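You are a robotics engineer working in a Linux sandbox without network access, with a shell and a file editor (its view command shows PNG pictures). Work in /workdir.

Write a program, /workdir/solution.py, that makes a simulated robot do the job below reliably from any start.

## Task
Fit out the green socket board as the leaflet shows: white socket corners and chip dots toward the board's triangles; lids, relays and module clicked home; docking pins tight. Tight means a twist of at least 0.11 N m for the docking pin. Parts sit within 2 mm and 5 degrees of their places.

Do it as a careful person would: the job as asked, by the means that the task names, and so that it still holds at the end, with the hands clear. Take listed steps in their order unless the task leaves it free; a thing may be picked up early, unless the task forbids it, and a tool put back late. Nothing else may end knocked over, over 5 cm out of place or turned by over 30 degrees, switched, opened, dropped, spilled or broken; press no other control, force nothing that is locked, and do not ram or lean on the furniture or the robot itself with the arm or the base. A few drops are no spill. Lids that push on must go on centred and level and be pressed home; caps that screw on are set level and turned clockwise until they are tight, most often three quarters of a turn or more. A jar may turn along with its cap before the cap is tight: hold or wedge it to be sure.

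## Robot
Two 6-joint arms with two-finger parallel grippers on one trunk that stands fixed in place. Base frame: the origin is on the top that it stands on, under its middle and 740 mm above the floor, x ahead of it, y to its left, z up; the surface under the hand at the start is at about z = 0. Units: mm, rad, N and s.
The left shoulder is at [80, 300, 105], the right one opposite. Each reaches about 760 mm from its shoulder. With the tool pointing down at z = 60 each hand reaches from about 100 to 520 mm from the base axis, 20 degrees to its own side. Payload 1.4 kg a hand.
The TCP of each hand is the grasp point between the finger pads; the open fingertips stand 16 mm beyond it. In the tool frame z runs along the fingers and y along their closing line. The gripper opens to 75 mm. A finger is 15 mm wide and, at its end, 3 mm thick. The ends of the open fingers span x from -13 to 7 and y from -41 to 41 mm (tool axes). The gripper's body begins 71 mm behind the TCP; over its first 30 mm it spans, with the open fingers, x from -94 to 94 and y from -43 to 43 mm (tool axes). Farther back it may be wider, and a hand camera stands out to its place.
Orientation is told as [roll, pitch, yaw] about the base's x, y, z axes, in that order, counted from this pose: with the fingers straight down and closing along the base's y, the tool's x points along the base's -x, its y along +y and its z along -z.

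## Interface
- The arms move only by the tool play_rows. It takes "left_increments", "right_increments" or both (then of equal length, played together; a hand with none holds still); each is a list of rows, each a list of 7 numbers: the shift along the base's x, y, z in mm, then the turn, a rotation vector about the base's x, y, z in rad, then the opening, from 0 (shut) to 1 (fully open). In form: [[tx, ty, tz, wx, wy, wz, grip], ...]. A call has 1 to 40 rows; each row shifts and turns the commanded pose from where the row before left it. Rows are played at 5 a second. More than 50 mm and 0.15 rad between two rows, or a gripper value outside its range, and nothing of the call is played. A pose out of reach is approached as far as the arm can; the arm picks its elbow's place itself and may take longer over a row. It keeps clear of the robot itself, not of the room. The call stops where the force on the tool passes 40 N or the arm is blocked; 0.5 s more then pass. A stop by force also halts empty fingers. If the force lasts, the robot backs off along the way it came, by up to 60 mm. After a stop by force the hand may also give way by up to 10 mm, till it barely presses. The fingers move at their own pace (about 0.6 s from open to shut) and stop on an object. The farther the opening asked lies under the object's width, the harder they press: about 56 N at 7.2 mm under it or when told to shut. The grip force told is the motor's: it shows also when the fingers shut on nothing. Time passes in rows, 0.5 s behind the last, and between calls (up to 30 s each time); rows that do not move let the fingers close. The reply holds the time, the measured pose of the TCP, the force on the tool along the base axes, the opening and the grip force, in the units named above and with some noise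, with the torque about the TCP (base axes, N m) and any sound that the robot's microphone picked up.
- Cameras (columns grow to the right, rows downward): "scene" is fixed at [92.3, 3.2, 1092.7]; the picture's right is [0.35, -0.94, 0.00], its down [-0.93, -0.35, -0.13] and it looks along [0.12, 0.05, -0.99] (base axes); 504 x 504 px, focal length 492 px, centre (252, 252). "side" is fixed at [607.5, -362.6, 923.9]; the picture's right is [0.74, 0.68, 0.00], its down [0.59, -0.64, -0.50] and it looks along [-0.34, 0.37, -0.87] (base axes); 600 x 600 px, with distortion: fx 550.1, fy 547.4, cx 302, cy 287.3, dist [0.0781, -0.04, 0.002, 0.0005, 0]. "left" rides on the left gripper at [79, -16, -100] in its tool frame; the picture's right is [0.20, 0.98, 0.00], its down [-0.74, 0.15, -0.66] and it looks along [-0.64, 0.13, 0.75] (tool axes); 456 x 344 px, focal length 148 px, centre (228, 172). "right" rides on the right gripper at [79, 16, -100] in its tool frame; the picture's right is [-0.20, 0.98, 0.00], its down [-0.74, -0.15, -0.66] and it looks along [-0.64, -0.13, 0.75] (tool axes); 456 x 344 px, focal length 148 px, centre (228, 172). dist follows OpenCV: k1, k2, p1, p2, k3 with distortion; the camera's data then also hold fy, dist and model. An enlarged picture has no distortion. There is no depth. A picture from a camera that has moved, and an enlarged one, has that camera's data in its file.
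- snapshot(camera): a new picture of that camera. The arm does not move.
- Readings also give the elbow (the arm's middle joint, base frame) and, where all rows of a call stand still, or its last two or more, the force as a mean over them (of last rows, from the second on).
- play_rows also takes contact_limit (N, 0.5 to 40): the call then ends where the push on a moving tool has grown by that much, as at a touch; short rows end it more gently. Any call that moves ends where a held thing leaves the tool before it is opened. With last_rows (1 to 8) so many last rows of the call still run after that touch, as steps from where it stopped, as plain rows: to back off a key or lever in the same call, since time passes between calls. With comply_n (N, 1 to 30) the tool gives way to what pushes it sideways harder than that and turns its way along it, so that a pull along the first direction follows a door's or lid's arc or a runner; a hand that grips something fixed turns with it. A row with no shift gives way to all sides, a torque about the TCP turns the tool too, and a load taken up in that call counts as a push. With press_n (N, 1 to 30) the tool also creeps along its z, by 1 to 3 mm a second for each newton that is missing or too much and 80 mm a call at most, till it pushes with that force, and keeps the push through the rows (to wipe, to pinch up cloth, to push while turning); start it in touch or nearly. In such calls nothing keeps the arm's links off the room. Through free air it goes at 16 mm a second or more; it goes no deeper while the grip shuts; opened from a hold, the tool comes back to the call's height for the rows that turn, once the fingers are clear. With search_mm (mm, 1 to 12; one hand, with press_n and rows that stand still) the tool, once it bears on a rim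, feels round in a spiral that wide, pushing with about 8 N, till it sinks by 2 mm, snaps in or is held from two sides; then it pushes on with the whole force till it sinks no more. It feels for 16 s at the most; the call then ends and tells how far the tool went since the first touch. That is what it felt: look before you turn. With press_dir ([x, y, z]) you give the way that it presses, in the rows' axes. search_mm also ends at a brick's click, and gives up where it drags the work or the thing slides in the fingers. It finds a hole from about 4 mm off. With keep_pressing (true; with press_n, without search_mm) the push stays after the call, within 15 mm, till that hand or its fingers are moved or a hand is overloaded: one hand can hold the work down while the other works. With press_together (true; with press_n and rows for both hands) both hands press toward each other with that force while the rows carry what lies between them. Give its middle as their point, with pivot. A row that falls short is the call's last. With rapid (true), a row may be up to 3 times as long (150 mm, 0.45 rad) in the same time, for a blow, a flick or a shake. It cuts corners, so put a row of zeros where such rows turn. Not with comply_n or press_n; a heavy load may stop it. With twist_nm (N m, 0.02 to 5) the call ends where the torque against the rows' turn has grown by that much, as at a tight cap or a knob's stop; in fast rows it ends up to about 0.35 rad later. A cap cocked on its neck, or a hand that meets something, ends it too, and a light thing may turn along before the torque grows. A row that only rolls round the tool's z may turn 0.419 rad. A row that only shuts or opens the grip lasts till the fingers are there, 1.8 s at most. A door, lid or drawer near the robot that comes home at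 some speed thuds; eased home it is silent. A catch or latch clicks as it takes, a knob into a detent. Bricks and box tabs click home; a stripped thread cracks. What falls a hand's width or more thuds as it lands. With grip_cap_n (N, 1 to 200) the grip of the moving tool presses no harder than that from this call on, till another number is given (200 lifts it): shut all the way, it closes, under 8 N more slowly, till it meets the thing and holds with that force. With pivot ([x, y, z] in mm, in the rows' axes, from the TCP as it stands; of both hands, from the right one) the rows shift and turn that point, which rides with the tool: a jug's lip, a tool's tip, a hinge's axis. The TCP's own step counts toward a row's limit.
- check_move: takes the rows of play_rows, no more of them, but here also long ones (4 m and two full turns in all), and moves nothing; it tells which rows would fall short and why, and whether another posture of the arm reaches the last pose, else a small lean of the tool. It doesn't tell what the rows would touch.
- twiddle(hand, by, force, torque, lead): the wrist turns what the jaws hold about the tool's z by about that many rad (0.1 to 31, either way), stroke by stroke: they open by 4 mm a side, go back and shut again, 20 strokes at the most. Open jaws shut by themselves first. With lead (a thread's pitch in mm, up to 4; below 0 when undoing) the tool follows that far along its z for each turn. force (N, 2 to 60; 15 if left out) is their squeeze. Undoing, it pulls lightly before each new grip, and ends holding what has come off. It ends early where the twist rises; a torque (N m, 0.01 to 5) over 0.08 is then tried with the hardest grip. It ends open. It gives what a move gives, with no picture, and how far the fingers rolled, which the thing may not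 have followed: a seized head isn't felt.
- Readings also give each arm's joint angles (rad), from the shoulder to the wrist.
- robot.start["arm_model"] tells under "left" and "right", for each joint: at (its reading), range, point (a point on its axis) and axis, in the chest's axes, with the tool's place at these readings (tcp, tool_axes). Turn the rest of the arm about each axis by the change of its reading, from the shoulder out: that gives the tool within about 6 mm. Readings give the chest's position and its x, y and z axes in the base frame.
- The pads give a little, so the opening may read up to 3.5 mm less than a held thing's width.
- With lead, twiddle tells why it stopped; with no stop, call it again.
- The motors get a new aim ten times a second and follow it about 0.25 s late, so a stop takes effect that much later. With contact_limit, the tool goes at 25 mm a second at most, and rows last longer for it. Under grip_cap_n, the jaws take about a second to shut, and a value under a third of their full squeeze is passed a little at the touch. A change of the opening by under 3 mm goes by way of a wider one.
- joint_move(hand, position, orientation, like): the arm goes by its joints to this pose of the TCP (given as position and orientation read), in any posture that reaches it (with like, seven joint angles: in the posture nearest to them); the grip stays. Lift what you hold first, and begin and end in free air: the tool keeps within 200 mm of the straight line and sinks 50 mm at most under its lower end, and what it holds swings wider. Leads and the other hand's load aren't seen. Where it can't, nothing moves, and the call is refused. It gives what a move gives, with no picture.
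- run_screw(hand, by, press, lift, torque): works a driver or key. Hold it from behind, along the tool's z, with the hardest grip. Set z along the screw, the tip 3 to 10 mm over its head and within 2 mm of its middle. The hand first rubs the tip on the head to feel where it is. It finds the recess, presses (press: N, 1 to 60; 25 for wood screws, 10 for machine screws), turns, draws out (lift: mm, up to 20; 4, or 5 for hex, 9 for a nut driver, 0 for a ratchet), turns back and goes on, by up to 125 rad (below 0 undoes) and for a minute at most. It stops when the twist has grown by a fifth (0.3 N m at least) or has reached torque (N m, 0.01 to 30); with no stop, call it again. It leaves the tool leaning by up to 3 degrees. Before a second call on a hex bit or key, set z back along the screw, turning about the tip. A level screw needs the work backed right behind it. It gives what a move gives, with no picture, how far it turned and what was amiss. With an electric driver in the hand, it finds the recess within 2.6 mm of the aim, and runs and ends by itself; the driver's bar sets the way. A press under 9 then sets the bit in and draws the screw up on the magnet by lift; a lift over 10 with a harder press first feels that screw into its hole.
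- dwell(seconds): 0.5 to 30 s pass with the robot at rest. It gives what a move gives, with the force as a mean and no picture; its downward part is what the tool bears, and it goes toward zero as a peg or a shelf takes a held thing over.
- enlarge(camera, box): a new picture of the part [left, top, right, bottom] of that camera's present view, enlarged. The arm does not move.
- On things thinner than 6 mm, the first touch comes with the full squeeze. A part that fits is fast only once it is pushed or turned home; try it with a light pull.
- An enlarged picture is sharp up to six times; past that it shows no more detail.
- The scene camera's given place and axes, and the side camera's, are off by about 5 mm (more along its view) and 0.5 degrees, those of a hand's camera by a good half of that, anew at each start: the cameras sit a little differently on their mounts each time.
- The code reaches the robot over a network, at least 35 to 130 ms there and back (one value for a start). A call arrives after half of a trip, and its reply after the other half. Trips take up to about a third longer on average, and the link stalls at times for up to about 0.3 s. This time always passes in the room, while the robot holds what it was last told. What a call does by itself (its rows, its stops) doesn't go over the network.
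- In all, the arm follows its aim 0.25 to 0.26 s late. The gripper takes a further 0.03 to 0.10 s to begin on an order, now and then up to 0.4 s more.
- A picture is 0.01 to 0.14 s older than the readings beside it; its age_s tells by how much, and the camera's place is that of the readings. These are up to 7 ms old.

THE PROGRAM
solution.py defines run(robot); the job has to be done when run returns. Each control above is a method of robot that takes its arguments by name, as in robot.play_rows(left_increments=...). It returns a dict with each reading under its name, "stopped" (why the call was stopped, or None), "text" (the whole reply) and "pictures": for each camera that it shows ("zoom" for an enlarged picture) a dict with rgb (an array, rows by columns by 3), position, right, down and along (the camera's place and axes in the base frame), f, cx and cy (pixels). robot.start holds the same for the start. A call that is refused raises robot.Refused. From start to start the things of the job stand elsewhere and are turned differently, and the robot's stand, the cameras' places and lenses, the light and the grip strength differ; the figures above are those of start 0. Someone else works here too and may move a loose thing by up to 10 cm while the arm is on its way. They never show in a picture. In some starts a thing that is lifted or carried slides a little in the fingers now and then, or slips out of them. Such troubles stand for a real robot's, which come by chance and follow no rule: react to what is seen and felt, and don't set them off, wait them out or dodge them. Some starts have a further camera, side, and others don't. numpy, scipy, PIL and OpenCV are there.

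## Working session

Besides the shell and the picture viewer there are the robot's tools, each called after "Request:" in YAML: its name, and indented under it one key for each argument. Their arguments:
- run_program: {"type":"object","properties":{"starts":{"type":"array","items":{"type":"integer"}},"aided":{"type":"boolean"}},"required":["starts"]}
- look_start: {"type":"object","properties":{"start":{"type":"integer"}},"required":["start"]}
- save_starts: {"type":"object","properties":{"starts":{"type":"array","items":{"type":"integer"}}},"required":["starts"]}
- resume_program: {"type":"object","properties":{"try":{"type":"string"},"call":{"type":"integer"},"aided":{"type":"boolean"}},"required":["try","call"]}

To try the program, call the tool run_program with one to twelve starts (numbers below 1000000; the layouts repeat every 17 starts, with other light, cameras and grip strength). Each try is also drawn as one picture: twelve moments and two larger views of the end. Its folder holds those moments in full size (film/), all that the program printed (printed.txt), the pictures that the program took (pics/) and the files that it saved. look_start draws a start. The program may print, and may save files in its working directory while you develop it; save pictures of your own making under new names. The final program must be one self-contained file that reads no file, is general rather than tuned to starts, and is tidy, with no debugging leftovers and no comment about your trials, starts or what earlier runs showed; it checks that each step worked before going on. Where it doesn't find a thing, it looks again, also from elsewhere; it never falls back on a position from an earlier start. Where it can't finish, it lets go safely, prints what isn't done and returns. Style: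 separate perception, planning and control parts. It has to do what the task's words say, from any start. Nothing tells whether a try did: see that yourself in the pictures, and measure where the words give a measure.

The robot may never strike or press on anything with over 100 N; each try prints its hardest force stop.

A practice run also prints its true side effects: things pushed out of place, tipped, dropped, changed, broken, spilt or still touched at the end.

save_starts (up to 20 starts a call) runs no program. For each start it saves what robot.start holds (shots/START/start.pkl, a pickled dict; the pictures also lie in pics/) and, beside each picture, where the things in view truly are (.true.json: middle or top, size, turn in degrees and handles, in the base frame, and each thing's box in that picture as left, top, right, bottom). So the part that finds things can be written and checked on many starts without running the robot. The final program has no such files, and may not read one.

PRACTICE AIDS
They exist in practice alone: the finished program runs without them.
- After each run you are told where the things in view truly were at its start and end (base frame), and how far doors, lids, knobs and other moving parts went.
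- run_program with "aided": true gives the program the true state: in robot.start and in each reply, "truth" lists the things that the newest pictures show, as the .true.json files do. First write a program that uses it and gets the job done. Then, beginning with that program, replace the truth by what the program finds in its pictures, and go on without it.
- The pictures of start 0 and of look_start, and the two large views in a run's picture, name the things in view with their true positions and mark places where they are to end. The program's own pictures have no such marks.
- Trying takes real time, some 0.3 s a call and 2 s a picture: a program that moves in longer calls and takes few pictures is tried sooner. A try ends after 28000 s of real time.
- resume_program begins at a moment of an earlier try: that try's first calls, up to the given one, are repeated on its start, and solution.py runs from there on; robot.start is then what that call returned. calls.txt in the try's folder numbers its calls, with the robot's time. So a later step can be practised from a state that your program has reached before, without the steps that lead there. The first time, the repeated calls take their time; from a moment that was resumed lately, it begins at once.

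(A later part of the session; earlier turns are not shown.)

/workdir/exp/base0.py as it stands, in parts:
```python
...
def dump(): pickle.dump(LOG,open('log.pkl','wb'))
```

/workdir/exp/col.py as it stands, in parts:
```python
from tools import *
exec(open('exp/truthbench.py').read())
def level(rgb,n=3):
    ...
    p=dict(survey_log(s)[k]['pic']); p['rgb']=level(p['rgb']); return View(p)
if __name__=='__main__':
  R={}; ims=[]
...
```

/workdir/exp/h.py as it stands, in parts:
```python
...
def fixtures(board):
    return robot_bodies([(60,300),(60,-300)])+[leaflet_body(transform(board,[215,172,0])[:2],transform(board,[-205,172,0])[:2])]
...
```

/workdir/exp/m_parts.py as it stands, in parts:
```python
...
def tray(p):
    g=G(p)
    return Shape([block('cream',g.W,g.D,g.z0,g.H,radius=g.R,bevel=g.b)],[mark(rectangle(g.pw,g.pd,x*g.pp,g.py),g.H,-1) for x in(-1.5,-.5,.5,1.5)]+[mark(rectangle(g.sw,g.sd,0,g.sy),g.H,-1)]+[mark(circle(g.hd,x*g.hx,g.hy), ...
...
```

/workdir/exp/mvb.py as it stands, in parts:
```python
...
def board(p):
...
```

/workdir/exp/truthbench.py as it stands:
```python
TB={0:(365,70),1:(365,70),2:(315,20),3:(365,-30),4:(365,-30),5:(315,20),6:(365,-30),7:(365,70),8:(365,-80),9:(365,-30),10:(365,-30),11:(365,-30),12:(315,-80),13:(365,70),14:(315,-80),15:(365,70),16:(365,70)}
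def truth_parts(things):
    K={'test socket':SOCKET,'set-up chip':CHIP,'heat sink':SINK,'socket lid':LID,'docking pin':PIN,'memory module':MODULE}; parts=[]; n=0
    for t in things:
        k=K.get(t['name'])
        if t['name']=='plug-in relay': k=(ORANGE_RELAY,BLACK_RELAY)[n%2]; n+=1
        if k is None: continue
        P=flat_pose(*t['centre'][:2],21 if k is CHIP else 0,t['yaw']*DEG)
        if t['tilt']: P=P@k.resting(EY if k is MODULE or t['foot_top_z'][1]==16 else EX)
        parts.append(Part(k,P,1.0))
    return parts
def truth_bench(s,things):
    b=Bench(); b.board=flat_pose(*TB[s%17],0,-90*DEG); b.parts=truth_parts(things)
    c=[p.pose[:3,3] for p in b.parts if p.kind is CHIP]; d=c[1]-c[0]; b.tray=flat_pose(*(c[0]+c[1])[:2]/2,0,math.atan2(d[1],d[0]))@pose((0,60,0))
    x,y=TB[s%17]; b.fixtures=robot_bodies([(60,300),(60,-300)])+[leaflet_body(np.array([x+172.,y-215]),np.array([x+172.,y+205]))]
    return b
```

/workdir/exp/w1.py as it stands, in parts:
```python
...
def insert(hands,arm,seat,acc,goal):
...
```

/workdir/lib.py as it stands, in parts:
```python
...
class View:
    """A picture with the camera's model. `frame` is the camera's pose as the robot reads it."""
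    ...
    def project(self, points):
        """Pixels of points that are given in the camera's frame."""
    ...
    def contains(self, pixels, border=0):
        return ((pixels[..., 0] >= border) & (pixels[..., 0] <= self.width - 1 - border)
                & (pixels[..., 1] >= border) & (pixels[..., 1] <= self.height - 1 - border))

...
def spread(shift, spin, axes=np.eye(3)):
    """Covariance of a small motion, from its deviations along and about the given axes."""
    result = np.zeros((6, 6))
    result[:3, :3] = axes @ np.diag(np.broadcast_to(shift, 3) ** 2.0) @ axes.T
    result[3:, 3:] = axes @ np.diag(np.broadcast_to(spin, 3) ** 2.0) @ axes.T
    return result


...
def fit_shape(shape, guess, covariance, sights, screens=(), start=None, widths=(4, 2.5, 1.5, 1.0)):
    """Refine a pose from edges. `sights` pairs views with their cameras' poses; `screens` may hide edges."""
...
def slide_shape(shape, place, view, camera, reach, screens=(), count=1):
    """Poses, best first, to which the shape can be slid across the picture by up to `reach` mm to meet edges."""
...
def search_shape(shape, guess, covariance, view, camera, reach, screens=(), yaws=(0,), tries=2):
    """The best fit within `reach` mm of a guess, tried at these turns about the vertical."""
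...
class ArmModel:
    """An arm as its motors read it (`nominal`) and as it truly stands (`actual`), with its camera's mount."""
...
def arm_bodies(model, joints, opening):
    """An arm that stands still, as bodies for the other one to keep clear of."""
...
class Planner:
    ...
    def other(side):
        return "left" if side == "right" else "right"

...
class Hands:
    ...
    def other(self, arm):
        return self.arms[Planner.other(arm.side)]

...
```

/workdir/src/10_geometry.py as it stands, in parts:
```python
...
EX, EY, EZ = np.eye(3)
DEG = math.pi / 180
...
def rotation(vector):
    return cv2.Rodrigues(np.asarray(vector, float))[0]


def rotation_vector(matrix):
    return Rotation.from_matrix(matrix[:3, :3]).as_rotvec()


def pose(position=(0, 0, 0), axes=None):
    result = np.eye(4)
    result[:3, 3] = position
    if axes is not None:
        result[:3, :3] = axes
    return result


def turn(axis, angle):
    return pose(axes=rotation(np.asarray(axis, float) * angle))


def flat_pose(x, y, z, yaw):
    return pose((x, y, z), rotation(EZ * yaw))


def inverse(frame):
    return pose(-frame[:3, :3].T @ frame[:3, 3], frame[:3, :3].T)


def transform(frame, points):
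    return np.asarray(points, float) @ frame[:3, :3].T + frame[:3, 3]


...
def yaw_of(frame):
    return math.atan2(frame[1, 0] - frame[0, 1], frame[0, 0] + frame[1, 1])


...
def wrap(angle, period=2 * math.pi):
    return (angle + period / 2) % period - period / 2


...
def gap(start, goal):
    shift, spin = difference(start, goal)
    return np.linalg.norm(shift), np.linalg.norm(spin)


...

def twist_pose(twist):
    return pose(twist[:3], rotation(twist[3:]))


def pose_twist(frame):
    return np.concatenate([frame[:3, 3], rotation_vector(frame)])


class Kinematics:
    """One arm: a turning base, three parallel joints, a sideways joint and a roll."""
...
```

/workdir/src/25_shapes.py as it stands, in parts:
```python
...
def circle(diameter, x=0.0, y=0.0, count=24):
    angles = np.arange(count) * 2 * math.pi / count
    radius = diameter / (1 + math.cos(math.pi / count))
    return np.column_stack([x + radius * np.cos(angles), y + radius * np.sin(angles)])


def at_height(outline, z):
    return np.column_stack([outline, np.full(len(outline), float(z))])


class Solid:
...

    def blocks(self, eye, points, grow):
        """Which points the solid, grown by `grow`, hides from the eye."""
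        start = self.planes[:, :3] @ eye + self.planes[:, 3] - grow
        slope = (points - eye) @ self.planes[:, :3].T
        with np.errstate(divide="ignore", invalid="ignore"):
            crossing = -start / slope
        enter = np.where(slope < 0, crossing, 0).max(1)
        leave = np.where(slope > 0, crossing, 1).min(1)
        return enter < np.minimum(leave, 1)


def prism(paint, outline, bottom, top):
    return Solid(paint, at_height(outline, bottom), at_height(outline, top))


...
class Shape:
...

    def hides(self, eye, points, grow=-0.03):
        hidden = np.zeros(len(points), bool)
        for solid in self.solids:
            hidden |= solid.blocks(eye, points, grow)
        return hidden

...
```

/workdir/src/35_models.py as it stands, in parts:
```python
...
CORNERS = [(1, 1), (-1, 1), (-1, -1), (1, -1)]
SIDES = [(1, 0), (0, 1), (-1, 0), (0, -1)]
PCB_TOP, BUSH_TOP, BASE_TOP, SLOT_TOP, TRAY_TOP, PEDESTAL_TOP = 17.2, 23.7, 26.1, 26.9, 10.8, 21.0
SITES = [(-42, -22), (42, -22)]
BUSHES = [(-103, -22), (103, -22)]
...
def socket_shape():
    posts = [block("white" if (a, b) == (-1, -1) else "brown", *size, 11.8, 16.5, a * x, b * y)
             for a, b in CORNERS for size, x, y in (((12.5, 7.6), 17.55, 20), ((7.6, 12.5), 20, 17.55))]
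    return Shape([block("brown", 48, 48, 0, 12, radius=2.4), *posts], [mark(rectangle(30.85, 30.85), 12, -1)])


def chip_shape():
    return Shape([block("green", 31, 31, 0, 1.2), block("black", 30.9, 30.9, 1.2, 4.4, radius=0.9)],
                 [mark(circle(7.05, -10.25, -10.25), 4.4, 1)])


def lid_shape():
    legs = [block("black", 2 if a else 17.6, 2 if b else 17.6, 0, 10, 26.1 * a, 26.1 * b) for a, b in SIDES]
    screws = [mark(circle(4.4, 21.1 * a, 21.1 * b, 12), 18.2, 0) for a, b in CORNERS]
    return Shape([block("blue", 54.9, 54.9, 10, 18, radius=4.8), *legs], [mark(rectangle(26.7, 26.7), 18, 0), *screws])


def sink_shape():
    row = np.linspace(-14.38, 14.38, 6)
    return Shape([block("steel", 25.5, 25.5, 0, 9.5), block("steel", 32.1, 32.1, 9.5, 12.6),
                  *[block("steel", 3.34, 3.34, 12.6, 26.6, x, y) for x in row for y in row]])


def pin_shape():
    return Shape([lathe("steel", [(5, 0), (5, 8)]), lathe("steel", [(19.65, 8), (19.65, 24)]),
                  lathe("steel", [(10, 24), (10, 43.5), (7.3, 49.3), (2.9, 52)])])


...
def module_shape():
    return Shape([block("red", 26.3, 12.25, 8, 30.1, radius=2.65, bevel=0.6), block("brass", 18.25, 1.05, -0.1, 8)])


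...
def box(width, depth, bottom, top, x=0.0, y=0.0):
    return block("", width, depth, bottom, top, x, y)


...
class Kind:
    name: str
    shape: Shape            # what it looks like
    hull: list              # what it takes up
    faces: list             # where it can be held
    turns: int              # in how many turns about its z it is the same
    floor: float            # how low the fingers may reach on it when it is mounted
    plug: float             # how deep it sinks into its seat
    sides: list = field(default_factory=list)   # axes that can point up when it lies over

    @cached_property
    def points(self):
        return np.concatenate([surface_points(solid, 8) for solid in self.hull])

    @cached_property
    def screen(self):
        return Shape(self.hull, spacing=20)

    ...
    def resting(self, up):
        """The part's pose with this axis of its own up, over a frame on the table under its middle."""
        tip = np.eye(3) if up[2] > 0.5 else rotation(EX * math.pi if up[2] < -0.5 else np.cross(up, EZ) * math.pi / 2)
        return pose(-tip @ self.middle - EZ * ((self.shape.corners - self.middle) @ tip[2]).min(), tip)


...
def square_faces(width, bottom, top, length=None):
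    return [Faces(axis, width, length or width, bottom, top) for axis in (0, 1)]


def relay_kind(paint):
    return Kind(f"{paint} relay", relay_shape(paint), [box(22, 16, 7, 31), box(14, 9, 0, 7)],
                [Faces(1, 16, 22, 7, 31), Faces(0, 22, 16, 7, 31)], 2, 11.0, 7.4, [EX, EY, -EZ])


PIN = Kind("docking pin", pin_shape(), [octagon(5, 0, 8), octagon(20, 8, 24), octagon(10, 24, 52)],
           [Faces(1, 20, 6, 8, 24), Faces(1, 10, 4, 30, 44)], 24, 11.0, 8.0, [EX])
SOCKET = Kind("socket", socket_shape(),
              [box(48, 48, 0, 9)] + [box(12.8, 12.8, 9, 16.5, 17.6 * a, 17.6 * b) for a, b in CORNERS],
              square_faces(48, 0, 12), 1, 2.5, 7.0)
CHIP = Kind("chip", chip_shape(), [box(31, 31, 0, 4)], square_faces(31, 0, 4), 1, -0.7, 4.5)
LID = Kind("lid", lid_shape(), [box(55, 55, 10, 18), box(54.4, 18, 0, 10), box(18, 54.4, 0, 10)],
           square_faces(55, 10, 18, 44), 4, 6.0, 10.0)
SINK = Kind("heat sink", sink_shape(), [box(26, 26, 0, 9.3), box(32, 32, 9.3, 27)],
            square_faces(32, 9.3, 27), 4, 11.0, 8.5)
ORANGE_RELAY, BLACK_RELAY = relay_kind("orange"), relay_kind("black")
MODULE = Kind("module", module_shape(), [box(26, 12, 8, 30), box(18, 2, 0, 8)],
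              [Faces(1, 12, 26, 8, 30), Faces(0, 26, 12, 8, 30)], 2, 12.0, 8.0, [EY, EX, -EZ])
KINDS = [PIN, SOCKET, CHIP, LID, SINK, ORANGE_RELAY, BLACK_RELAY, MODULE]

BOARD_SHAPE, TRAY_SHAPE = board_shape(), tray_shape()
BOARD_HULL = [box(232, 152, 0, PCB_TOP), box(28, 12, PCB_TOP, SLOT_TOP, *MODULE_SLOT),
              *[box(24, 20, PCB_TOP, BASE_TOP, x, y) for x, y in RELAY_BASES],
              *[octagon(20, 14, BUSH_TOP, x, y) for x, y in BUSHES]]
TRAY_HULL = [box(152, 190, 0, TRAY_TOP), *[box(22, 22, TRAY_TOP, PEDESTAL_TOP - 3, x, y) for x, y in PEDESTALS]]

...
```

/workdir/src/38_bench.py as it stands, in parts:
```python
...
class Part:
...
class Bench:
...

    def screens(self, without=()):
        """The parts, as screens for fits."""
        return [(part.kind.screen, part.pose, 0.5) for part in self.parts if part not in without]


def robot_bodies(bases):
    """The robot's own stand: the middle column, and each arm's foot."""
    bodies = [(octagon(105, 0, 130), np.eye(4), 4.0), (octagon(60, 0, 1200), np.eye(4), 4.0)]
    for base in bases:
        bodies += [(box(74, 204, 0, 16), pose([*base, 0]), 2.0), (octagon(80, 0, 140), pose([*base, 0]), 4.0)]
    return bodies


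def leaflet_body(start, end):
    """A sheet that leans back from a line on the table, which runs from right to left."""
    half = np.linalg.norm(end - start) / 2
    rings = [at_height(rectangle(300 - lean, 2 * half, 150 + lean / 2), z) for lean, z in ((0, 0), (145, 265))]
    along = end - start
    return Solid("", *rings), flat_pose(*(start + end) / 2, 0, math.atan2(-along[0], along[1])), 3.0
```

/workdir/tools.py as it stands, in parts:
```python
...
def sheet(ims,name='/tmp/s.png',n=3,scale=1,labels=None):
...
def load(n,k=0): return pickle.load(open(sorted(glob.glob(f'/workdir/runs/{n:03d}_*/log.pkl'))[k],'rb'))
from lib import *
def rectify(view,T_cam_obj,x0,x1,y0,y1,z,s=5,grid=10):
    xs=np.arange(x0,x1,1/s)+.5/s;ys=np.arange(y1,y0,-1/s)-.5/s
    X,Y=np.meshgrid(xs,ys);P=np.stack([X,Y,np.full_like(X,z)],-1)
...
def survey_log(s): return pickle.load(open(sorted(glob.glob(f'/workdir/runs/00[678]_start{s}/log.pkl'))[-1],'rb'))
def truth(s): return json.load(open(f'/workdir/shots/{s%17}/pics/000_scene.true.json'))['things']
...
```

View /tmp/s.png

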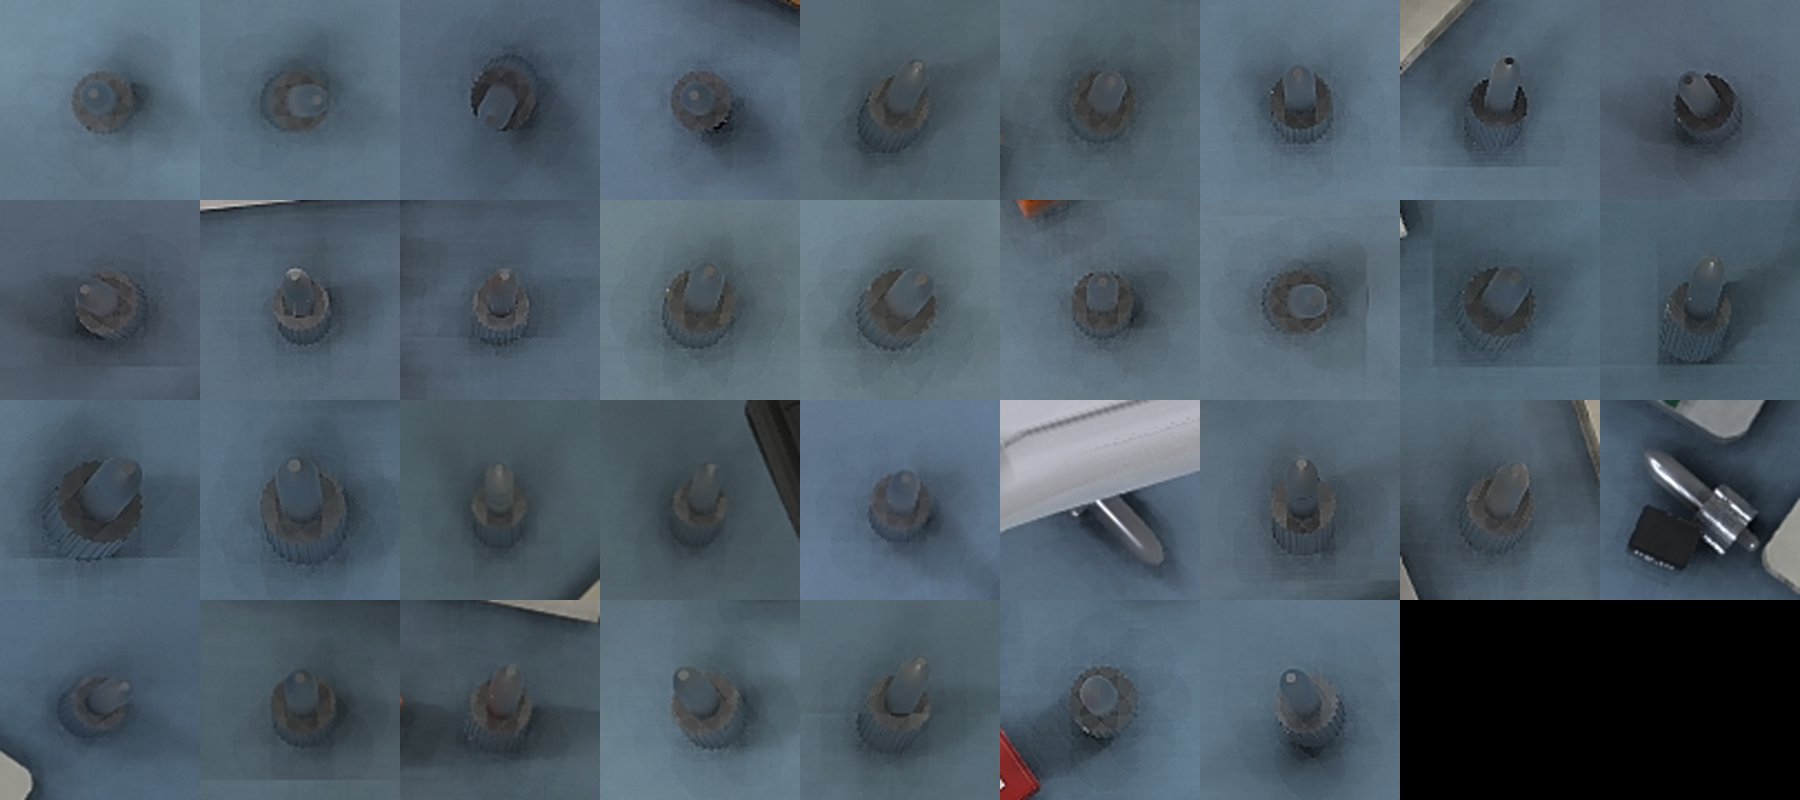

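```bash
cd /workdir && python3 - <<'EOF'
def edit(p,*pairs):
    s=open(p).read()
    for a,b in pairs:
        assert s.count(a)==1,(p,a,s.count(a))
        s=s.replace(a,b)
    open(p,'w').write(s)
open('/workdir/ed.py','w').write('''def edit(p,*pairs):
    p=p if '/' in p else __import__('glob').glob('/workdir/src/'+p+'*')[0]
    s=open(p).read()
    for a,b in pairs:
        assert s.count(a)==1,(p,a,s.count(a))
        s=s.replace(a,b)
    open(p,'w').write(s)
''')
edit('src/25_shapes.py',("def blocks(self","def hides(self"),("solid.blocks(","solid.hides("))
edit('src/10_geometry.py',('''def twist_pose(twist):
    return pose(twist[:3], rotation(twist[3:]))


def pose_twist(frame):
    return np.concatenate([frame[:3, 3], rotation_vector(frame)])


''',''))
edit('tools.py',("from lib import *\n","from lib import *\ndef twist_pose(t): return pose(t[:3],rotation(t[3:]))\n"))
edit('src/35_models.py',('''    name: str
    shape: Shape ''','''    name: str
    paint: str              # its main colour
    count: int              # how many the job needs
    shape: Shape '''),
('''    sides: list = field(default_factory=list)   # axes that can point up when it lies over
''','''    sides: tuple = ()       # axes that can point up when it lies on a side
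    key: tuple = None       # a white spot that tells its four corners apart

    @property
    def attitudes(self):
        """The axes of its own that can point up when it rests."""
        return [UP, *self.sides] + [DOWN] * (self is not PIN)
'''),
('''        tip = np.eye(3) if up[2] > 0.5 else rotation(EX * math.pi if up[2] < -0.5 else np.cross(up, EZ) * math.pi / 2)''',
'''        tip = np.eye(3) if up == UP else rotation(EX * math.pi if up == DOWN else np.cross(up, EZ) * math.pi / 2)'''),
('''SIDES = [(1, 0), (0, 1), (-1, 0), (0, -1)]
''','''SIDES = [(1, 0), (0, 1), (-1, 0), (0, -1)]
UP, DOWN, X_UP, Y_UP = (0, 0, 1), (0, 0, -1), (1, 0, 0), (0, 1, 0)
'''),
('''Kind(f"{paint} relay", relay_shape''','''Kind(f"{paint} relay", paint, 2, relay_shape'''),("7.4, [EX, EY, -EZ])","7.4, (X_UP, Y_UP))"),
('Kind("docking pin", pin_shape()','Kind("docking pin", "grey", 2, pin_shape()'),("8.0, [EX])","8.0, (X_UP,))"),
('Kind("socket", socket_shape()','Kind("socket", "brown", 2, socket_shape()'),("box(48, 48, 0, 9)] + [box(12.8, 12.8, 9, 16.5","box(48, 48, 0, 12)] + [box(12.8, 12.8, 12, 16.5"),("1, 2.5, 7.0)","1, 2.5, 7.0, key=(-19.5, -19.5, 16.5))"),
('Kind("chip", chip_shape(), [box(31, 31, 0, 4)], square_faces(31, 0, 4), 1, -0.7, 4.5)','Kind("chip", "black", 2, chip_shape(), [box(31, 31, 0, 4)], square_faces(31, 0, 4), 1, -0.7, 4.5, key=(-10.25, -10.25, 4.4))'),
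('Kind("lid", lid_shape()','Kind("lid", "blue", 2, lid_shape()'),('Kind("heat sink", sink_shape()','Kind("heat sink", "grey", 2, sink_shape()'),("4, 11.0, 8.5)","4, 11.0, 8.5, (X_UP,))"),
('Kind("module", module_shape()','Kind("module", "red", 1, module_shape()'),("8.0, [EY, EX, -EZ])","8.0, (Y_UP, X_UP))"),
("KINDS = [PIN, SOCKET, CHIP, LID, SINK, ORANGE_RELAY, BLACK_RELAY, MODULE]","KINDS = [LID, SOCKET, ORANGE_RELAY, MODULE, CHIP, BLACK_RELAY, SINK, PIN]"))
edit('exp/truthbench.py',("k.resting(EY if k is MODULE or t['foot_top_z'][1]==16 else EX)","k.resting(Y_UP if k is MODULE or t['foot_top_z'][1]==16 else X_UP)"))
edit('src/38_bench.py',('''    def screens(self, without=()):''','''    def loose(self, kind):
        return [part for part in self.parts if part.kind is kind and not part.mounted]

    def floor(self, point):
        """The height of what a thing would rest on at this point of the table."""
        carriers = [(solid, self.board) for solid in BOARD_HULL] + [(solid, self.tray) for solid in TRAY_HULL if self.tray is not None]
        carriers += [(solid, part.pose) for part in self.parts if part.mounted for solid in part.kind.hull]
        above, below = np.append(point[:2], 200), np.append(point[:2], -1)[None]
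        return max([transform(frame, solid.corners)[:, 2].max() for solid, frame in carriers
                    if solid.hides(transform(inverse(frame), above), transform(inverse(frame), below), 0)[0]], default=0.0)

    def screens(self, without=()):'''),("box(74, 204, 0, 16)","box(74, 204, 0, 6)"))
edit('src/35_models.py',("box(22, 22, TRAY_TOP, PEDESTAL_TOP - 3, x, y)","box(17, 17, TRAY_TOP, PEDESTAL_TOP, x, y)"))
EOF
cat > src/45_table.py <<'EOF'


# ======================================================================
# Perception: the table as a whole
# ======================================================================

def stitched(tiles):
    """One view from rows of enlarged pictures, each of which has its own exposure."""
    rows = [[tile["rgb"] + np.float32(1) for tile in row] for row in tiles]
    for above, row in zip([None] + rows, rows):
        if above is not None:
            row[0] *= np.median(above[0][-1].sum(1) / row[0][0].sum(1))
        for left, tile in zip(row, row[1:]):
            tile *= np.median(left[:, -1].sum(1) / tile[:, 0].sum(1))
    whole = np.vstack([np.hstack(row) for row in rows])
    return View({**tiles[0][0], "rgb": np.clip(whole * 105 / np.median(whole), 1, 255)})


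def morph(mask, operation, size):
    return cv2.morphologyEx(mask.astype(np.uint8), operation, np.ones((size, size), np.uint8)) > 0


class TableMap:
    """A picture laid onto a level plane just over the table, with its points sorted by colour."""

    LOW, HIGH, LEVEL, PIXEL = np.array([-20.0, -620.0]), np.array([700.0, 620.0]), 12.0, 1.25
    TINTS = {"grey": (0.0, -0.04), "brown": (0.39, -0.62), "orange": (0.65, -0.92), "red": (1.15, -0.08),
             "blue": (-0.55, 0.57), "green": (-0.62, -0.28)}     # logarithms of red and of blue over green

    def __init__(self, view, camera, screens):
        self.view, self.camera, self.screens = view, camera, screens
        x, y = np.meshgrid(*[np.arange(low, high, self.PIXEL) for low, high in zip(self.LOW, self.HIGH)], indexing="ij")
        pixels = view.project(transform(inverse(camera), np.dstack([x, y, np.full_like(x, self.LEVEL)])))
        colours = cv2.remap(cv2.GaussianBlur(view.rgb, (0, 0), 1.0), pixels.astype(np.float32), None, cv2.INTER_LINEAR)
        self.seen = view.contains(pixels, 2)
        self.seen &= ~self.cover(screens)
        logarithms = np.log(colours + np.float32(4))
        tint, light = logarithms[..., [0, 2]] - logarithms[..., 1:2], logarithms.max(2)
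        nearest = np.argmin([np.linalg.norm(tint - np.float32(known), axis=2) for known in self.TINTS.values()], 0)
        self.paints = {name: self.seen & (nearest == number) for number, name in enumerate(self.TINTS)}
        bluish = self.paints["grey"] & (tint[..., 1] - tint[..., 0] > 0.16)
        mat = bluish if bluish.sum() > 0.1 * self.seen.sum() else self.seen
        self.light = light - np.median(light[mat]) if mat.any() else light
        self.paints["black"] = self.paints["grey"] & (self.light < -0.8)
        self.things = self.seen & (np.linalg.norm(tint - np.median(tint[mat], 0), axis=2) > 0.1) | self.paints["black"]
        self.paints["grey"] &= self.things
        self.paints["brown"] |= self.paints["orange"]

    def cells(self, points):
        """The rows and columns at which points in space show."""
        eye = self.camera[:3, 3]
        stretch = (eye[2] - self.LEVEL) / np.maximum(eye[2] - points[:, 2:], 0.05 * eye[2])
        return (eye[:2] + (points[:, :2] - eye[:2]) * stretch - self.LOW) / self.PIXEL

    def point(self, cell, z):
        """The point at some height that shows at a row and column."""
        eye = self.camera[:3, 3]
        return eye + (np.append(self.LOW + np.asarray(cell) * self.PIXEL, self.LEVEL) - eye) * (eye[2] - z) / (eye[2] - self.LEVEL)

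    def cover(self, bodies, grow=0.0):
        """Where the bodies show."""
        mask = np.zeros(self.seen.shape, np.uint8)
        for body, frame, extra in bodies:
            for solid in getattr(body, "solids", [body]):
                outline = cv2.convexHull(np.round(self.cells(transform(frame, solid.corners))[:, ::-1]).astype(np.int32))
                cv2.fillConvexPoly(mask, outline, 1)
                if extra + grow > 0:
                    cv2.polylines(mask, [outline], True, 1, max(1, round(2 * (extra + grow) / self.PIXEL)))
        return mask > 0

    def patches(self, mask, least, most=np.inf):
        """The connected pieces of a mask with areas in this range (mm2), the largest first, as rows and columns."""
        _, labels, stats, _ = cv2.connectedComponentsWithStats(mask.astype(np.uint8))
        areas = stats[:, cv2.CC_STAT_AREA] * self.PIXEL ** 2
        return [np.argwhere(labels == label) for label in np.argsort(-areas) if label and least <= areas[label] <= most]

    def find_slab(self, shape, mask, reach):
        """The best fit of a large flat thing to one of the large pieces of a mask, or None."""
        fits = []
        for cells in self.patches(morph(mask, cv2.MORPH_CLOSE, 7), 5000, 45000)[:3]:
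            corners = cv2.boxPoints(cv2.minAreaRect(cells.astype(np.float32)))
            along = corners[1] - corners[0]
            for quarter in range(4):
                guess = flat_pose(*self.point(corners.mean(0), self.LEVEL)[:2], 0, math.atan2(*along[::-1]) + quarter * math.pi / 2)
                fits.append(search_shape(shape, guess, spread([reach, reach, 6], [0.6 * DEG, 0.6 * DEG, 4 * DEG]),
                                         self.view, self.camera, reach, self.screens, tries=1))
        best = max(fits, key=lambda fit: fit.evidence, default=None)
        return best if best is not None and best.support > 0.45 else None

    def find_board(self):
        return self.find_slab(BOARD_SHAPE, self.paints["green"], 40)

    def find_tray(self, bench):
        pale = self.paints["grey"] & (self.light > 0) & ~self.cover([(BOARD_HULL[0], bench.board, 6.0), *bench.fixtures])
        return self.find_slab(TRAY_SHAPE, morph(pale, cv2.MORPH_OPEN, 5), 50)

    def find_leaflet(self, bench):
        """The body of the leaflet that stands behind the board, or None."""
        paper = ndimage.binary_fill_holes(morph(self.things & (self.light > -0.2), cv2.MORPH_CLOSE, 3) | ~self.seen)
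        paper &= self.seen & ~self.cover([(BOARD_HULL[0], bench.board, 6.0)])
        for cells in self.patches(morph(paper, cv2.MORPH_OPEN, 45), 15000):
            hull = cv2.approxPolyDP(cv2.convexHull(cells.astype(np.int32)), 3, True)[:, 0]
            corners = np.array([self.point(cell, 0) for cell in hull])
            for start, end in zip(corners, np.roll(corners, -1, 0)):
                ends = transform(inverse(bench.board), sorted([start, end], key=lambda corner: corner[1]))
                if ends[0, 0] > 60 and ends[1, 0] < -60 and 100 < ends[:, 1].min() and ends[:, 1].max() < 260:
                    return leaflet_body(*transform(bench.board, ends)[:, :2])
        return None

    def find_strangers(self, bench):
        """Bodies over whatever stands on the table and is not known; at the table's rim they are tall."""
        bodies = []
        unknown = morph(self.things & ~self.cover(bench.bodies(), 7.0), cv2.MORPH_OPEN, 5)
        for cells in self.patches(unknown, 200):
            squares = cells // 60
            for square in np.unique(squares, axis=0):
                hull = cv2.convexHull(cells[(squares == square).all(1)].astype(np.int32))
                outline = np.array([self.point(cell, 0)[:2] for cell in cv2.approxPolyDP(hull, 2, True)[:, 0]])
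                if len(outline) > 2:
                    rim = np.abs(outline[:, 1]).min() > 490 or outline[:, 0].min() > 640
                    bodies.append((prism("", outline, 0, 250 if rim else 45), np.eye(4), 2.0))
        return bodies
EOF
cat > src/47_parts.py <<'EOF'


# ======================================================================
# Perception: finding the parts on a map of the table
# ======================================================================

def keyed(kind, place, view, camera):
    """The pose, turned by quarters so that the part's white spot lies where the picture shows it."""
    if kind.key is None or place[2, 2] < 0:
        return place
    poses = [place @ turn(EZ, quarter * math.pi / 2) for quarter in range(4)]
    spots = at_height(circle(3, count=8), 0) + kind.key
    pixels = view.project(transform(inverse(camera), [transform(other, spots) for other in poses]))
    white = np.median(cv2.remap(view.rgb, pixels.astype(np.float32), None, cv2.INTER_LINEAR).min(2), axis=1)
    return poses[white.argmax()] if white.max() > 1.4 * np.sort(white)[-2] else place


class PartFinder:
    """Explains the coloured patches on a map by parts that rest there."""

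    CONVINCING = 0.1

    def __init__(self, table, bench):
        self.table, self.bench = table, bench

    def screens(self, middle, without=()):
        """What may hide a part at this point."""
        eye, probes = self.table.camera[:3, 3], at_height(circle(70, *middle[:2], 8), middle[2])
        bodies = self.table.screens + [(solid, frame, -0.5) for solid, frame, _ in self.bench.bodies(without, strangers=False)]
        return [(body, frame, grow) for body, frame, grow in bodies
                if body.hides(transform(inverse(frame), eye), transform(inverse(frame), probes), grow + 25).any()]

    def paint(self, kind):
        paints = self.table.paints
        return paints["black"] | paints["green"] if kind is CHIP else paints[kind.paint]

    def score(self, kind, fit, free):
        """How well a fit's edges and colour agree with the picture, from 0 to 1; None where the part would be hidden."""
        body = [(kind.screen, fit.pose, 0.0)]
        inside = self.table.cover(body)
        if (inside & self.table.seen).sum() <= 0.5 * inside.sum():
            return None
        around = self.table.cover(body, 4.0) & ~inside & free
        paint = self.paint(kind)
        return fit.support * (paint[inside & self.table.seen].mean() - paint[around].sum() / (around.sum() + 20))

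    def free(self, without=()):
        """Where the map shows neither a known part nor anything else that a part could be taken for."""
        bodies = [(part.kind.screen, part.pose, 1.5) for part in self.bench.parts if part not in without]
        return self.table.seen & ~self.table.cover(bodies + self.bench.fixtures)

    def guesses(self, kind, cell):
        """Poses in which the part could rest with its middle showing at this cell."""
        for up in kind.attitudes:
            rest = kind.resting(up)
            height = transform(rest, kind.middle)[2]
            floor = self.bench.floor(self.table.point(cell, self.bench.floor(self.table.point(cell, height + 10)) + height))
            turns = 1 if up[2] == 0 else 4 if kind.key else kind.turns
            for yaw in np.arange(0, 2 * math.pi / turns - 1e-3, 15 * DEG):
                yield up, flat_pose(*self.table.point(cell, floor + height)[:2], floor, yaw) @ rest

    def fit(self, kind, guess, screens, start=None):
        doubt = spread([10, 10, 1.5], [0.5 * DEG, 0.5 * DEG, 10 * DEG])
        return fit_shape(kind.shape, guess, doubt, [(self.table.view, self.table.camera)], screens, start, (3, 2, 1.3, 1.0))

    def explain(self, kind, cells):
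        """The fit of a part, resting in any way, that explains a patch best."""
        view, camera, middle = self.table.view, self.table.camera, cells.mean(0)
        reach = 10 + max(0, np.linalg.norm(cells - middle, axis=1).max() * self.table.PIXEL - kind.radius)
        screens, starts = self.screens(self.table.point(middle, 10)), {}
        for up, guess in self.guesses(kind, middle):
            starts.setdefault(up, []).extend((match, guess, start) for match, start in
                                             slide_shape(kind.shape, guess, view, camera, reach, screens))
        fits = [self.fit(kind, guess, screens, start) for found in starts.values()
                for _, guess, start in sorted(found, key=lambda option: -option[0])[:3]]
        return max(fits, key=lambda fit: fit.evidence * (0.8 if fit.pose[2, 2] < -0.5 else 1), default=None)

    def discover(self, kind, count):
        """Add up to so many parts of a kind to the bench."""
        for _ in range(2):
            free, found = self.free(), []
            mask = self.paint(kind) & free
            if kind.paint == "grey":
                mask &= ~self.table.cover(self.bench.carriers(), 2.0)
            for cells in self.table.patches(morph(mask, cv2.MORPH_CLOSE, 5), 0.05 * kind.radius ** 2 + 30, 9 * kind.radius ** 2)[:8]:
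                fit = self.explain(kind, cells) if count > 0 else None
                if fit is not None:
                    found.append((self.score(kind, fit, free) or 0.0, fit))
            for score, fit in sorted(found, key=lambda option: -option[0]):
                part = Part(kind, keyed(kind, fit.pose, self.table.view, self.table.camera))
                part.score = score, fit.support
                if count > 0 and score > self.CONVINCING and self.bench.has_room_for(part):
                    self.bench.parts.append(part)
                    count -= 1
                else:
                    self.bench.rejected.append(part)
            if count <= 0:
                break

    def still_there(self, part):
        """Whether the part lies where it is thought to, or cannot be seen there."""
        fit = self.fit(part.kind, part.pose, self.screens(part.middle, [part]))
        score = self.score(part.kind, fit, self.free([part]))
        return score is None or (score > self.CONVINCING and gap(fit.pose, part.pose)[0] < 6)
EOF
python3 - <<'EOF'
import sys; sys.path.insert(0,'/workdir')
from ed import edit
edit('30_',('''    length: float       # expected edge length, in pixels
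''','''    length: float       # expected edge length, in pixels

    @property
    def evidence(self):
        """What speaks for this fit against others in the same picture."""
        return (self.support - 0.35) * self.length
'''))
edit('38_',('''    def bodies(self, without=()):
        bodies = self.fixtures + self.strangers + [(solid, self.board, 0.0) for solid in BOARD_HULL]
        if self.tray is not None:
            bodies += [(solid, self.tray, 0.5) for solid in TRAY_HULL]
        return bodies + [(solid, part.pose, part.doubt) for part in self.parts if part not in without for solid in part.kind.hull]
''','''    def carriers(self):
        """The bodies of the board and of the tray."""
        return [(solid, self.board, 0.0) for solid in BOARD_HULL] + [(solid, self.tray, 0.5) for solid in TRAY_HULL if self.tray is not None]

    def bodies(self, without=(), strangers=True):
        parts = [(solid, part.pose, part.doubt) for part in self.parts if part not in without for solid in part.kind.hull]
        return self.fixtures + self.carriers() + parts + (self.strangers if strangers else [])

    def has_room_for(self, part):
        """Whether no other part is known to be where this one would be."""
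        return all(np.linalg.norm(other.middle - part.middle) > 12 for other in self.parts + self.phantoms)
'''),('''        carriers = [(solid, self.board) for solid in BOARD_HULL] + [(solid, self.tray) for solid in TRAY_HULL if self.tray is not None]
        carriers += [(solid, part.pose) for part in self.parts if part.mounted for solid in part.kind.hull]
''','''        carriers = self.carriers() + [(solid, part.pose, 0.0) for part in self.parts if part.mounted for solid in part.kind.hull]
'''),("for solid, frame in carriers","for solid, frame, _ in carriers"),
('''things that are no part of the job
''','''things that are no part of the job
    phantoms: list = field(default_factory=list)    # parts that seemed to be there from afar, but not from near by
'''))
EOF
cat > exp/s1.py <<'EOF'
from tools import *
import sys,time
exec(open('exp/truthbench.py').read())
def scene(s,k):
    l=survey_log(s)[k]; p=l['pic']; h=p['rgb'].shape[0]//3
    return stitched([[{**p,'rgb':p['rgb'][r*h:(r+1)*h,c*h:(c+1)*h]} for c in range(3)] for r in range(3)]),l['q']
def draw(t,bench):
    im=np.zeros(t.seen.shape+(3,),np.uint8); im[t.seen]=(70,90,110)
    for n,c in dict(grey=(190,190,190),brown=(150,90,30),orange=(255,140,0),red=(255,0,0),blue=(0,0,255),green=(0,140,0),black=(10,10,10)).items(): im[t.paints[n]]=c
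    im[~t.seen]=(60,30,60)
    for bodies,c in ((bench.bodies(strangers=False),(255,255,0)),(bench.strangers,(255,0,255))):
        for solid,f,g in bodies:
            P=transform(f,solid.corners); P=P[P[:,2]<P[:,2].min()+1] if c[1]==0 else P
            cv2.polylines(im,[cv2.convexHull(np.round(t.cells(P)[:,::-1]).astype(np.int32))],True,c,1)
    return im[::-1,::-1]
def survey(s,verbose=True):
    st=pickle.load(open(f'shots/{s}/start.pkl','rb')); models=[ArmModel(st,x) for x in('left','right')]
    b=Bench(); b.rejected=[]; b.fixtures=robot_bodies([m.base for m in models]); maps=[]; cam=None; t0=time.time()
    for k in (1,0):
        v,q=scene(s,k); scr=[(so,f,g+12) for m,j in zip(models,q) for so,f,g in arm_bodies(m,j,75)]+b.fixtures[:]
        if cam is None:
            f=TableMap(v,v.frame,scr).find_board(); b.board=flat_pose(*TB[s],0,-90*DEG); cam=b.board@inverse(f.pose)@v.frame
        maps.append(TableMap(v,cam,scr))
    lf=next((l for t in maps for l in [t.find_leaflet(b)] if l),None)
    if lf: b.fixtures.append(lf)
    fs=[f for t in maps for f in [t.find_tray(b)] if f]
    if fs: f=max(fs,key=lambda f:f.evidence); b.tray=flat_pose(*f.pose[:2,3],0,yaw_of(f.pose))
    t1=time.time()
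    for t in maps:
        for kind in KINDS:
            n=kind.count-len(b.loose(kind))
            if n: PartFinder(t,b).discover(kind,n)
    b.strangers=[x for t in maps for x in t.find_strangers(b)]
    T=truth_bench(s,truth(s)); out=[]
    for p in T.parts:
        c=[q for q in b.parts if q.kind is p.kind and np.linalg.norm(q.middle-p.middle)<12]
        if not c: out.append(f'MISS {p.kind.name} {p.middle.round()}'); continue
        q=c[0]; d=np.linalg.norm(q.middle-p.middle); same=abs(q.pose[2,:3]@p.pose[2,:3])>.9 and (not p.upright or q.upright)
        ya=wrap(yaw_of(q.pose)-yaw_of(p.pose),2*math.pi/p.kind.turns)/DEG if p.upright and p.kind is not PIN else 0
        if d>3 or not same or abs(ya)>4: out.append(f'{p.kind.name} d{d:.1f} same{same} yaw{ya:.0f}')
    for q in b.parts:
        if not any(q.kind is p.kind and np.linalg.norm(q.middle-p.middle)<12 for p in T.parts): out.append(f'FALSE {q.kind.name} {q.middle.round()} {np.round(q.score,2)}')
    if verbose: print(s,'%.0f+%.0fs'%(t1-t0,time.time()-t1),'leaf',lf and (lf[1][:2,3].round(),round(np.ptp(lf[0].corners[:,1]))),'tray',b.tray is not None and (round(gap(b.tray,T.tray)[0],1),round(f.support,2)),len(b.strangers),out,flush=True)
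    return b,maps
if __name__=='__main__':
    ims=[]; SC={}; RJ={}
    for s in map(int,sys.argv[1:]):
        b,maps=survey(s); ims.append(draw(maps[0],b))
        for p in b.parts: SC.setdefault(p.kind.name,[]).append(p.score)
        for p in b.rejected: RJ.setdefault(p.kind.name,[]).append(p.score)
        pickle.dump(dict(board=b.board,tray=b.tray,parts=[(KINDS.index(p.kind),p.pose) for p in b.parts],fixtures=b.fixtures,strangers=b.strangers),open(f'/tmp/bench{s}.pkl','wb'))
    for k in SC: print(k,'score',np.percentile(np.array(SC[k])[:,0],[0,10,50]).round(2),'support',np.percentile(np.array(SC[k])[:,1],[0,50]).round(2),'rejected',np.round(sorted(x[0] for x in RJ.get(k,[]))[-4:],2))
    sheet(ims[:4],n=2,name=f'/tmp/s{sys.argv[1]}.png')
EOF
python3 build.py && ./py exp/s1.py 8 11 13 4
```

```text
8 2+23s leaf (array([550., -81.]), 421) tray (np.float64(2.0), np.float64(0.81)) 15 ['MISS socket [218. -96.   8.]', 'chip d5.9 sameTrue yaw0', 'MISS heat sink [ 494. -215.   14.]', 'MISS socket [478. 234.   8.]', 'chip d6.1 sameTrue yaw0', 'MISS heat sink [66. 76. 14.]', 'MISS lid [418.  89.   9.]', 'MISS docking pin [ 161. -127.   26.]', 'MISS lid [351. 203.   9.]', 'MISS docking pin [ 475. -298.   26.]', 'MISS orange relay [ 255. -200.   16.]', 'MISS black relay [ 217. -188.   16.]', 'MISS orange relay [ 491. -367.   16.]', 'MISS black relay [ 124. -335.    8.]', 'MISS module [ 248. -419.    6.]', 'FALSE lid [341. 201.  36.] [0.43 0.54]', 'FALSE lid [409.  91.  34.] [0.4  0.52]', 'FALSE socket [213. -90.  34.] [0.39 0.52]', 'FALSE socket [466. 231.  34.] [0.26 0.52]', 'FALSE orange relay [ 477. -352.   42.] [0.32 0.66]', 'FALSE orange relay [ 248. -191.   42.] [0.3 0.6]', 'FALSE module [ 243. -408.   33.] [0.42 0.79]', 'FALSE black relay [ 211. -179.   42.] [0.4  0.61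]', 'FALSE heat sink [64. 77. 42.] [0.49 0.74]', 'FALSE heat sink [ 483. -205.   40.] [0.41 0.55]', 'FALSE docking pin [73. 69. 53.] [0.34 0.54]', 'FALSE docking pin [ 158. -120.   53.] [0.2  0.53]', 'FALSE black relay [326. 468.  42.] [0.39 0.53]']
11 3+21s leaf (array([540., -29.]), 419) tray (np.float64(1.3), np.float64(0.91)) 33 ['MISS socket [236. 339.   8.]', 'chip d6.3 sameTrue yaw-1', 'MISS heat sink [396. 159.  13.]', 'MISS socket [326. 259.   8.]', 'MISS chip [ 214. -300.   23.]', 'MISS heat sink [301. 168.  14.]', 'MISS lid [459. 248.   9.]', 'MISS docking pin [ 186. -141.   26.]', 'MISS lid [199. 112.   9.]', 'MISS docking pin [ 246. -384.   10.]', 'MISS orange relay [ 477. -175.   16.]', 'MISS black relay [ 487. -101.   16.]', 'MISS orange relay [ 350. -406.   15.]', 'MISS black relay [ 447. -365.   16.]', 'MISS module [ 474. -227.    6.]', 'FALSE lid [447. 237.  34.] [0.56 0.69]', 'FALSE lid [193. 104.  34.] [0.51 0.63]', 'FALSE socket [228. 326.  35.] [0.55 0.75]', 'FALSE socket [317. 247.  34.] [0.25 0.58]', 'FALSE orange relay [ 464. -178.   42.] [0.27 0.63]', 'FALSE module [ 462. -229.   33.] [0.35 0.62]', 'FALSE chip [-30. 287.  29.] [0.24 0.4 ]', 'FALSE black relay [ 473. -106.   42.] [0.43 0.63]', 'FALSE black relay [368. 377.  43.] [0.34 0.49]', 'FALSE heat sink [385. 149.  40.] [0.61 0.83]', 'FALSE heat sink [293. 158.  40.] [0.51 0.72]', 'FALSE docking pin [ 676. -242.   37.] [0.34 0.5 ]', 'FALSE docking pin [ 180. -145.   53.] [0.26 0.65]', 'FALSE orange relay [ 340. -405.   42.] [0.29 0.63]']
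13 2+23s leaf (array([532.,  71.]), 421) tray (np.float64(1.5), np.float64(0.84)) 41 ['MISS socket [228. 229.   8.]', 'chip d5.6 sameTrue yaw0', 'MISS heat sink [326. 245.  14.]', 'MISS socket [201.  52.   8.]', 'chip d5.4 sameTrue yaw0', 'MISS heat sink [391. 229.  14.]', 'MISS lid [250. 337.   9.]', 'MISS docking pin [267. -45.  10.]', 'MISS lid [442. 335.   9.]', 'MISS docking pin [ 468. -243.   26.]', 'MISS orange relay [486. 147.  16.]', 'MISS black relay [246. -40.  15.]', 'MISS orange relay [ 499. -122.   15.]', 'MISS black relay [ 203. -214.   16.]', 'MISS module [ 612. -199.    6.]', 'FALSE lid [246. 328.  34.] [0.49 0.58]', 'FALSE lid [432. 325.  35.] [0.48 0.56]', 'FALSE socket [198.  50.  34.] [0.52 0.68]', 'FALSE socket [224. 223.  34.] [0.38 0.58]', 'FALSE orange relay [ 488. -120.   42.] [0.26 0.59]', 'FALSE orange relay [476. 142.  42.] [0.26 0.63]', 'FALSE module [ 598. -195.   33.] [0.34 0.6 ]', 'FALSE black relay [ 200. -209.   42.] [0.43 0.69]', 'FALSE black relay [242. -40.  42.] [0.37 0.7 ]', 'FALSE heat sink [320. 238.  40.] [0.45 0.67]', 'FALSE heat sink [386. 217.  40.] [0.39 0.64]', 'FALSE docking pin [372. 220.  53.] [0.28 0.53]', 'FALSE docking pin [ 458. -238.   53.] [0.26 0.61]']
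4 3+24s leaf (array([540., -91.]), 421) tray (np.float64(0.8), np.float64(0.75)) 13 ['MISS socket [354. 211.   8.]', 'chip d5.9 sameTrue yaw-0', 'MISS heat sink [440. 198.  14.]', 'MISS socket [144. 147.   8.]', 'chip d6.1 sameTrue yaw-0', 'MISS heat sink [210. 333.  14.]', 'MISS lid [243. 162.   9.]', 'MISS docking pin [ 349. -371.   26.]', 'MISS lid [382. 302.   9.]', 'MISS docking pin [ 548. -359.   26.]', 'MISS orange relay [ 180. -355.   16.]', 'MISS black relay [ 497. -252.   16.]', 'MISS orange relay [175.   6.  16.]', 'MISS black relay [ 178. -308.   16.]', 'MISS module [ 208. -183.    6.]', 'FALSE lid [250. 160.  34.] [0.49 0.64]', 'FALSE lid [387. 296.  35.] [0.41 0.55]', 'FALSE socket [358. 208.  34.] [0.39 0.62]', 'FALSE socket [153. 145.  34.] [0.26 0.6 ]', 'FALSE orange relay [ 188. -347.   42.] [0.34 0.71]', 'FALSE orange relay [184.   7.  42.] [0.29 0.65]', 'FALSE module [ 215. -179.   32.] [0.38 0.67]', 'FALSE black relay [ 499. -247.   42.] [0.45 0.69]', 'FALSE black relay [ 187. -301.   42.] [0.36 0.62]', 'FALSE heat sink [223. 327.  40.] [0.3  0.65]', 'FALSE heat sink [448. 193.  43.] [0.21 0.58]', 'FALSE docking pin [435. 188.  53.] [0.41 0.56]', 'FALSE docking pin [211. 332.  37.] [0.37 0.63]']
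lid score [0.4  0.41 0.48] support [0.52 0.57] rejected [0.03 0.04 0.04 0.04]
socket score [0.25 0.25 0.38] support [0.52 0.59] rejected [0.05 0.05 0.05 0.09]
orange relay score [0.26 0.26 0.29] support [0.59 0.63] rejected []
module score [0.34 0.35 0.37] support [0.6  0.64] rejected []
chip score [0.24 0.39 0.5 ] support [0.4  0.76] rejected [0.2  0.22 0.23 0.46]
black relay score [0.34 0.36 0.39] support [0.49 0.63] rejected [0.34 0.34 0.36 0.44]
heat sink score [0.21 0.27 0.43] support [0.55 0.66] rejected [0.14 0.17 0.2  0.5 ]
docking pin score [0.2  0.24 0.31] support [0.5  0.55] rejected [0.16 0.21 0.24 0.29]
```

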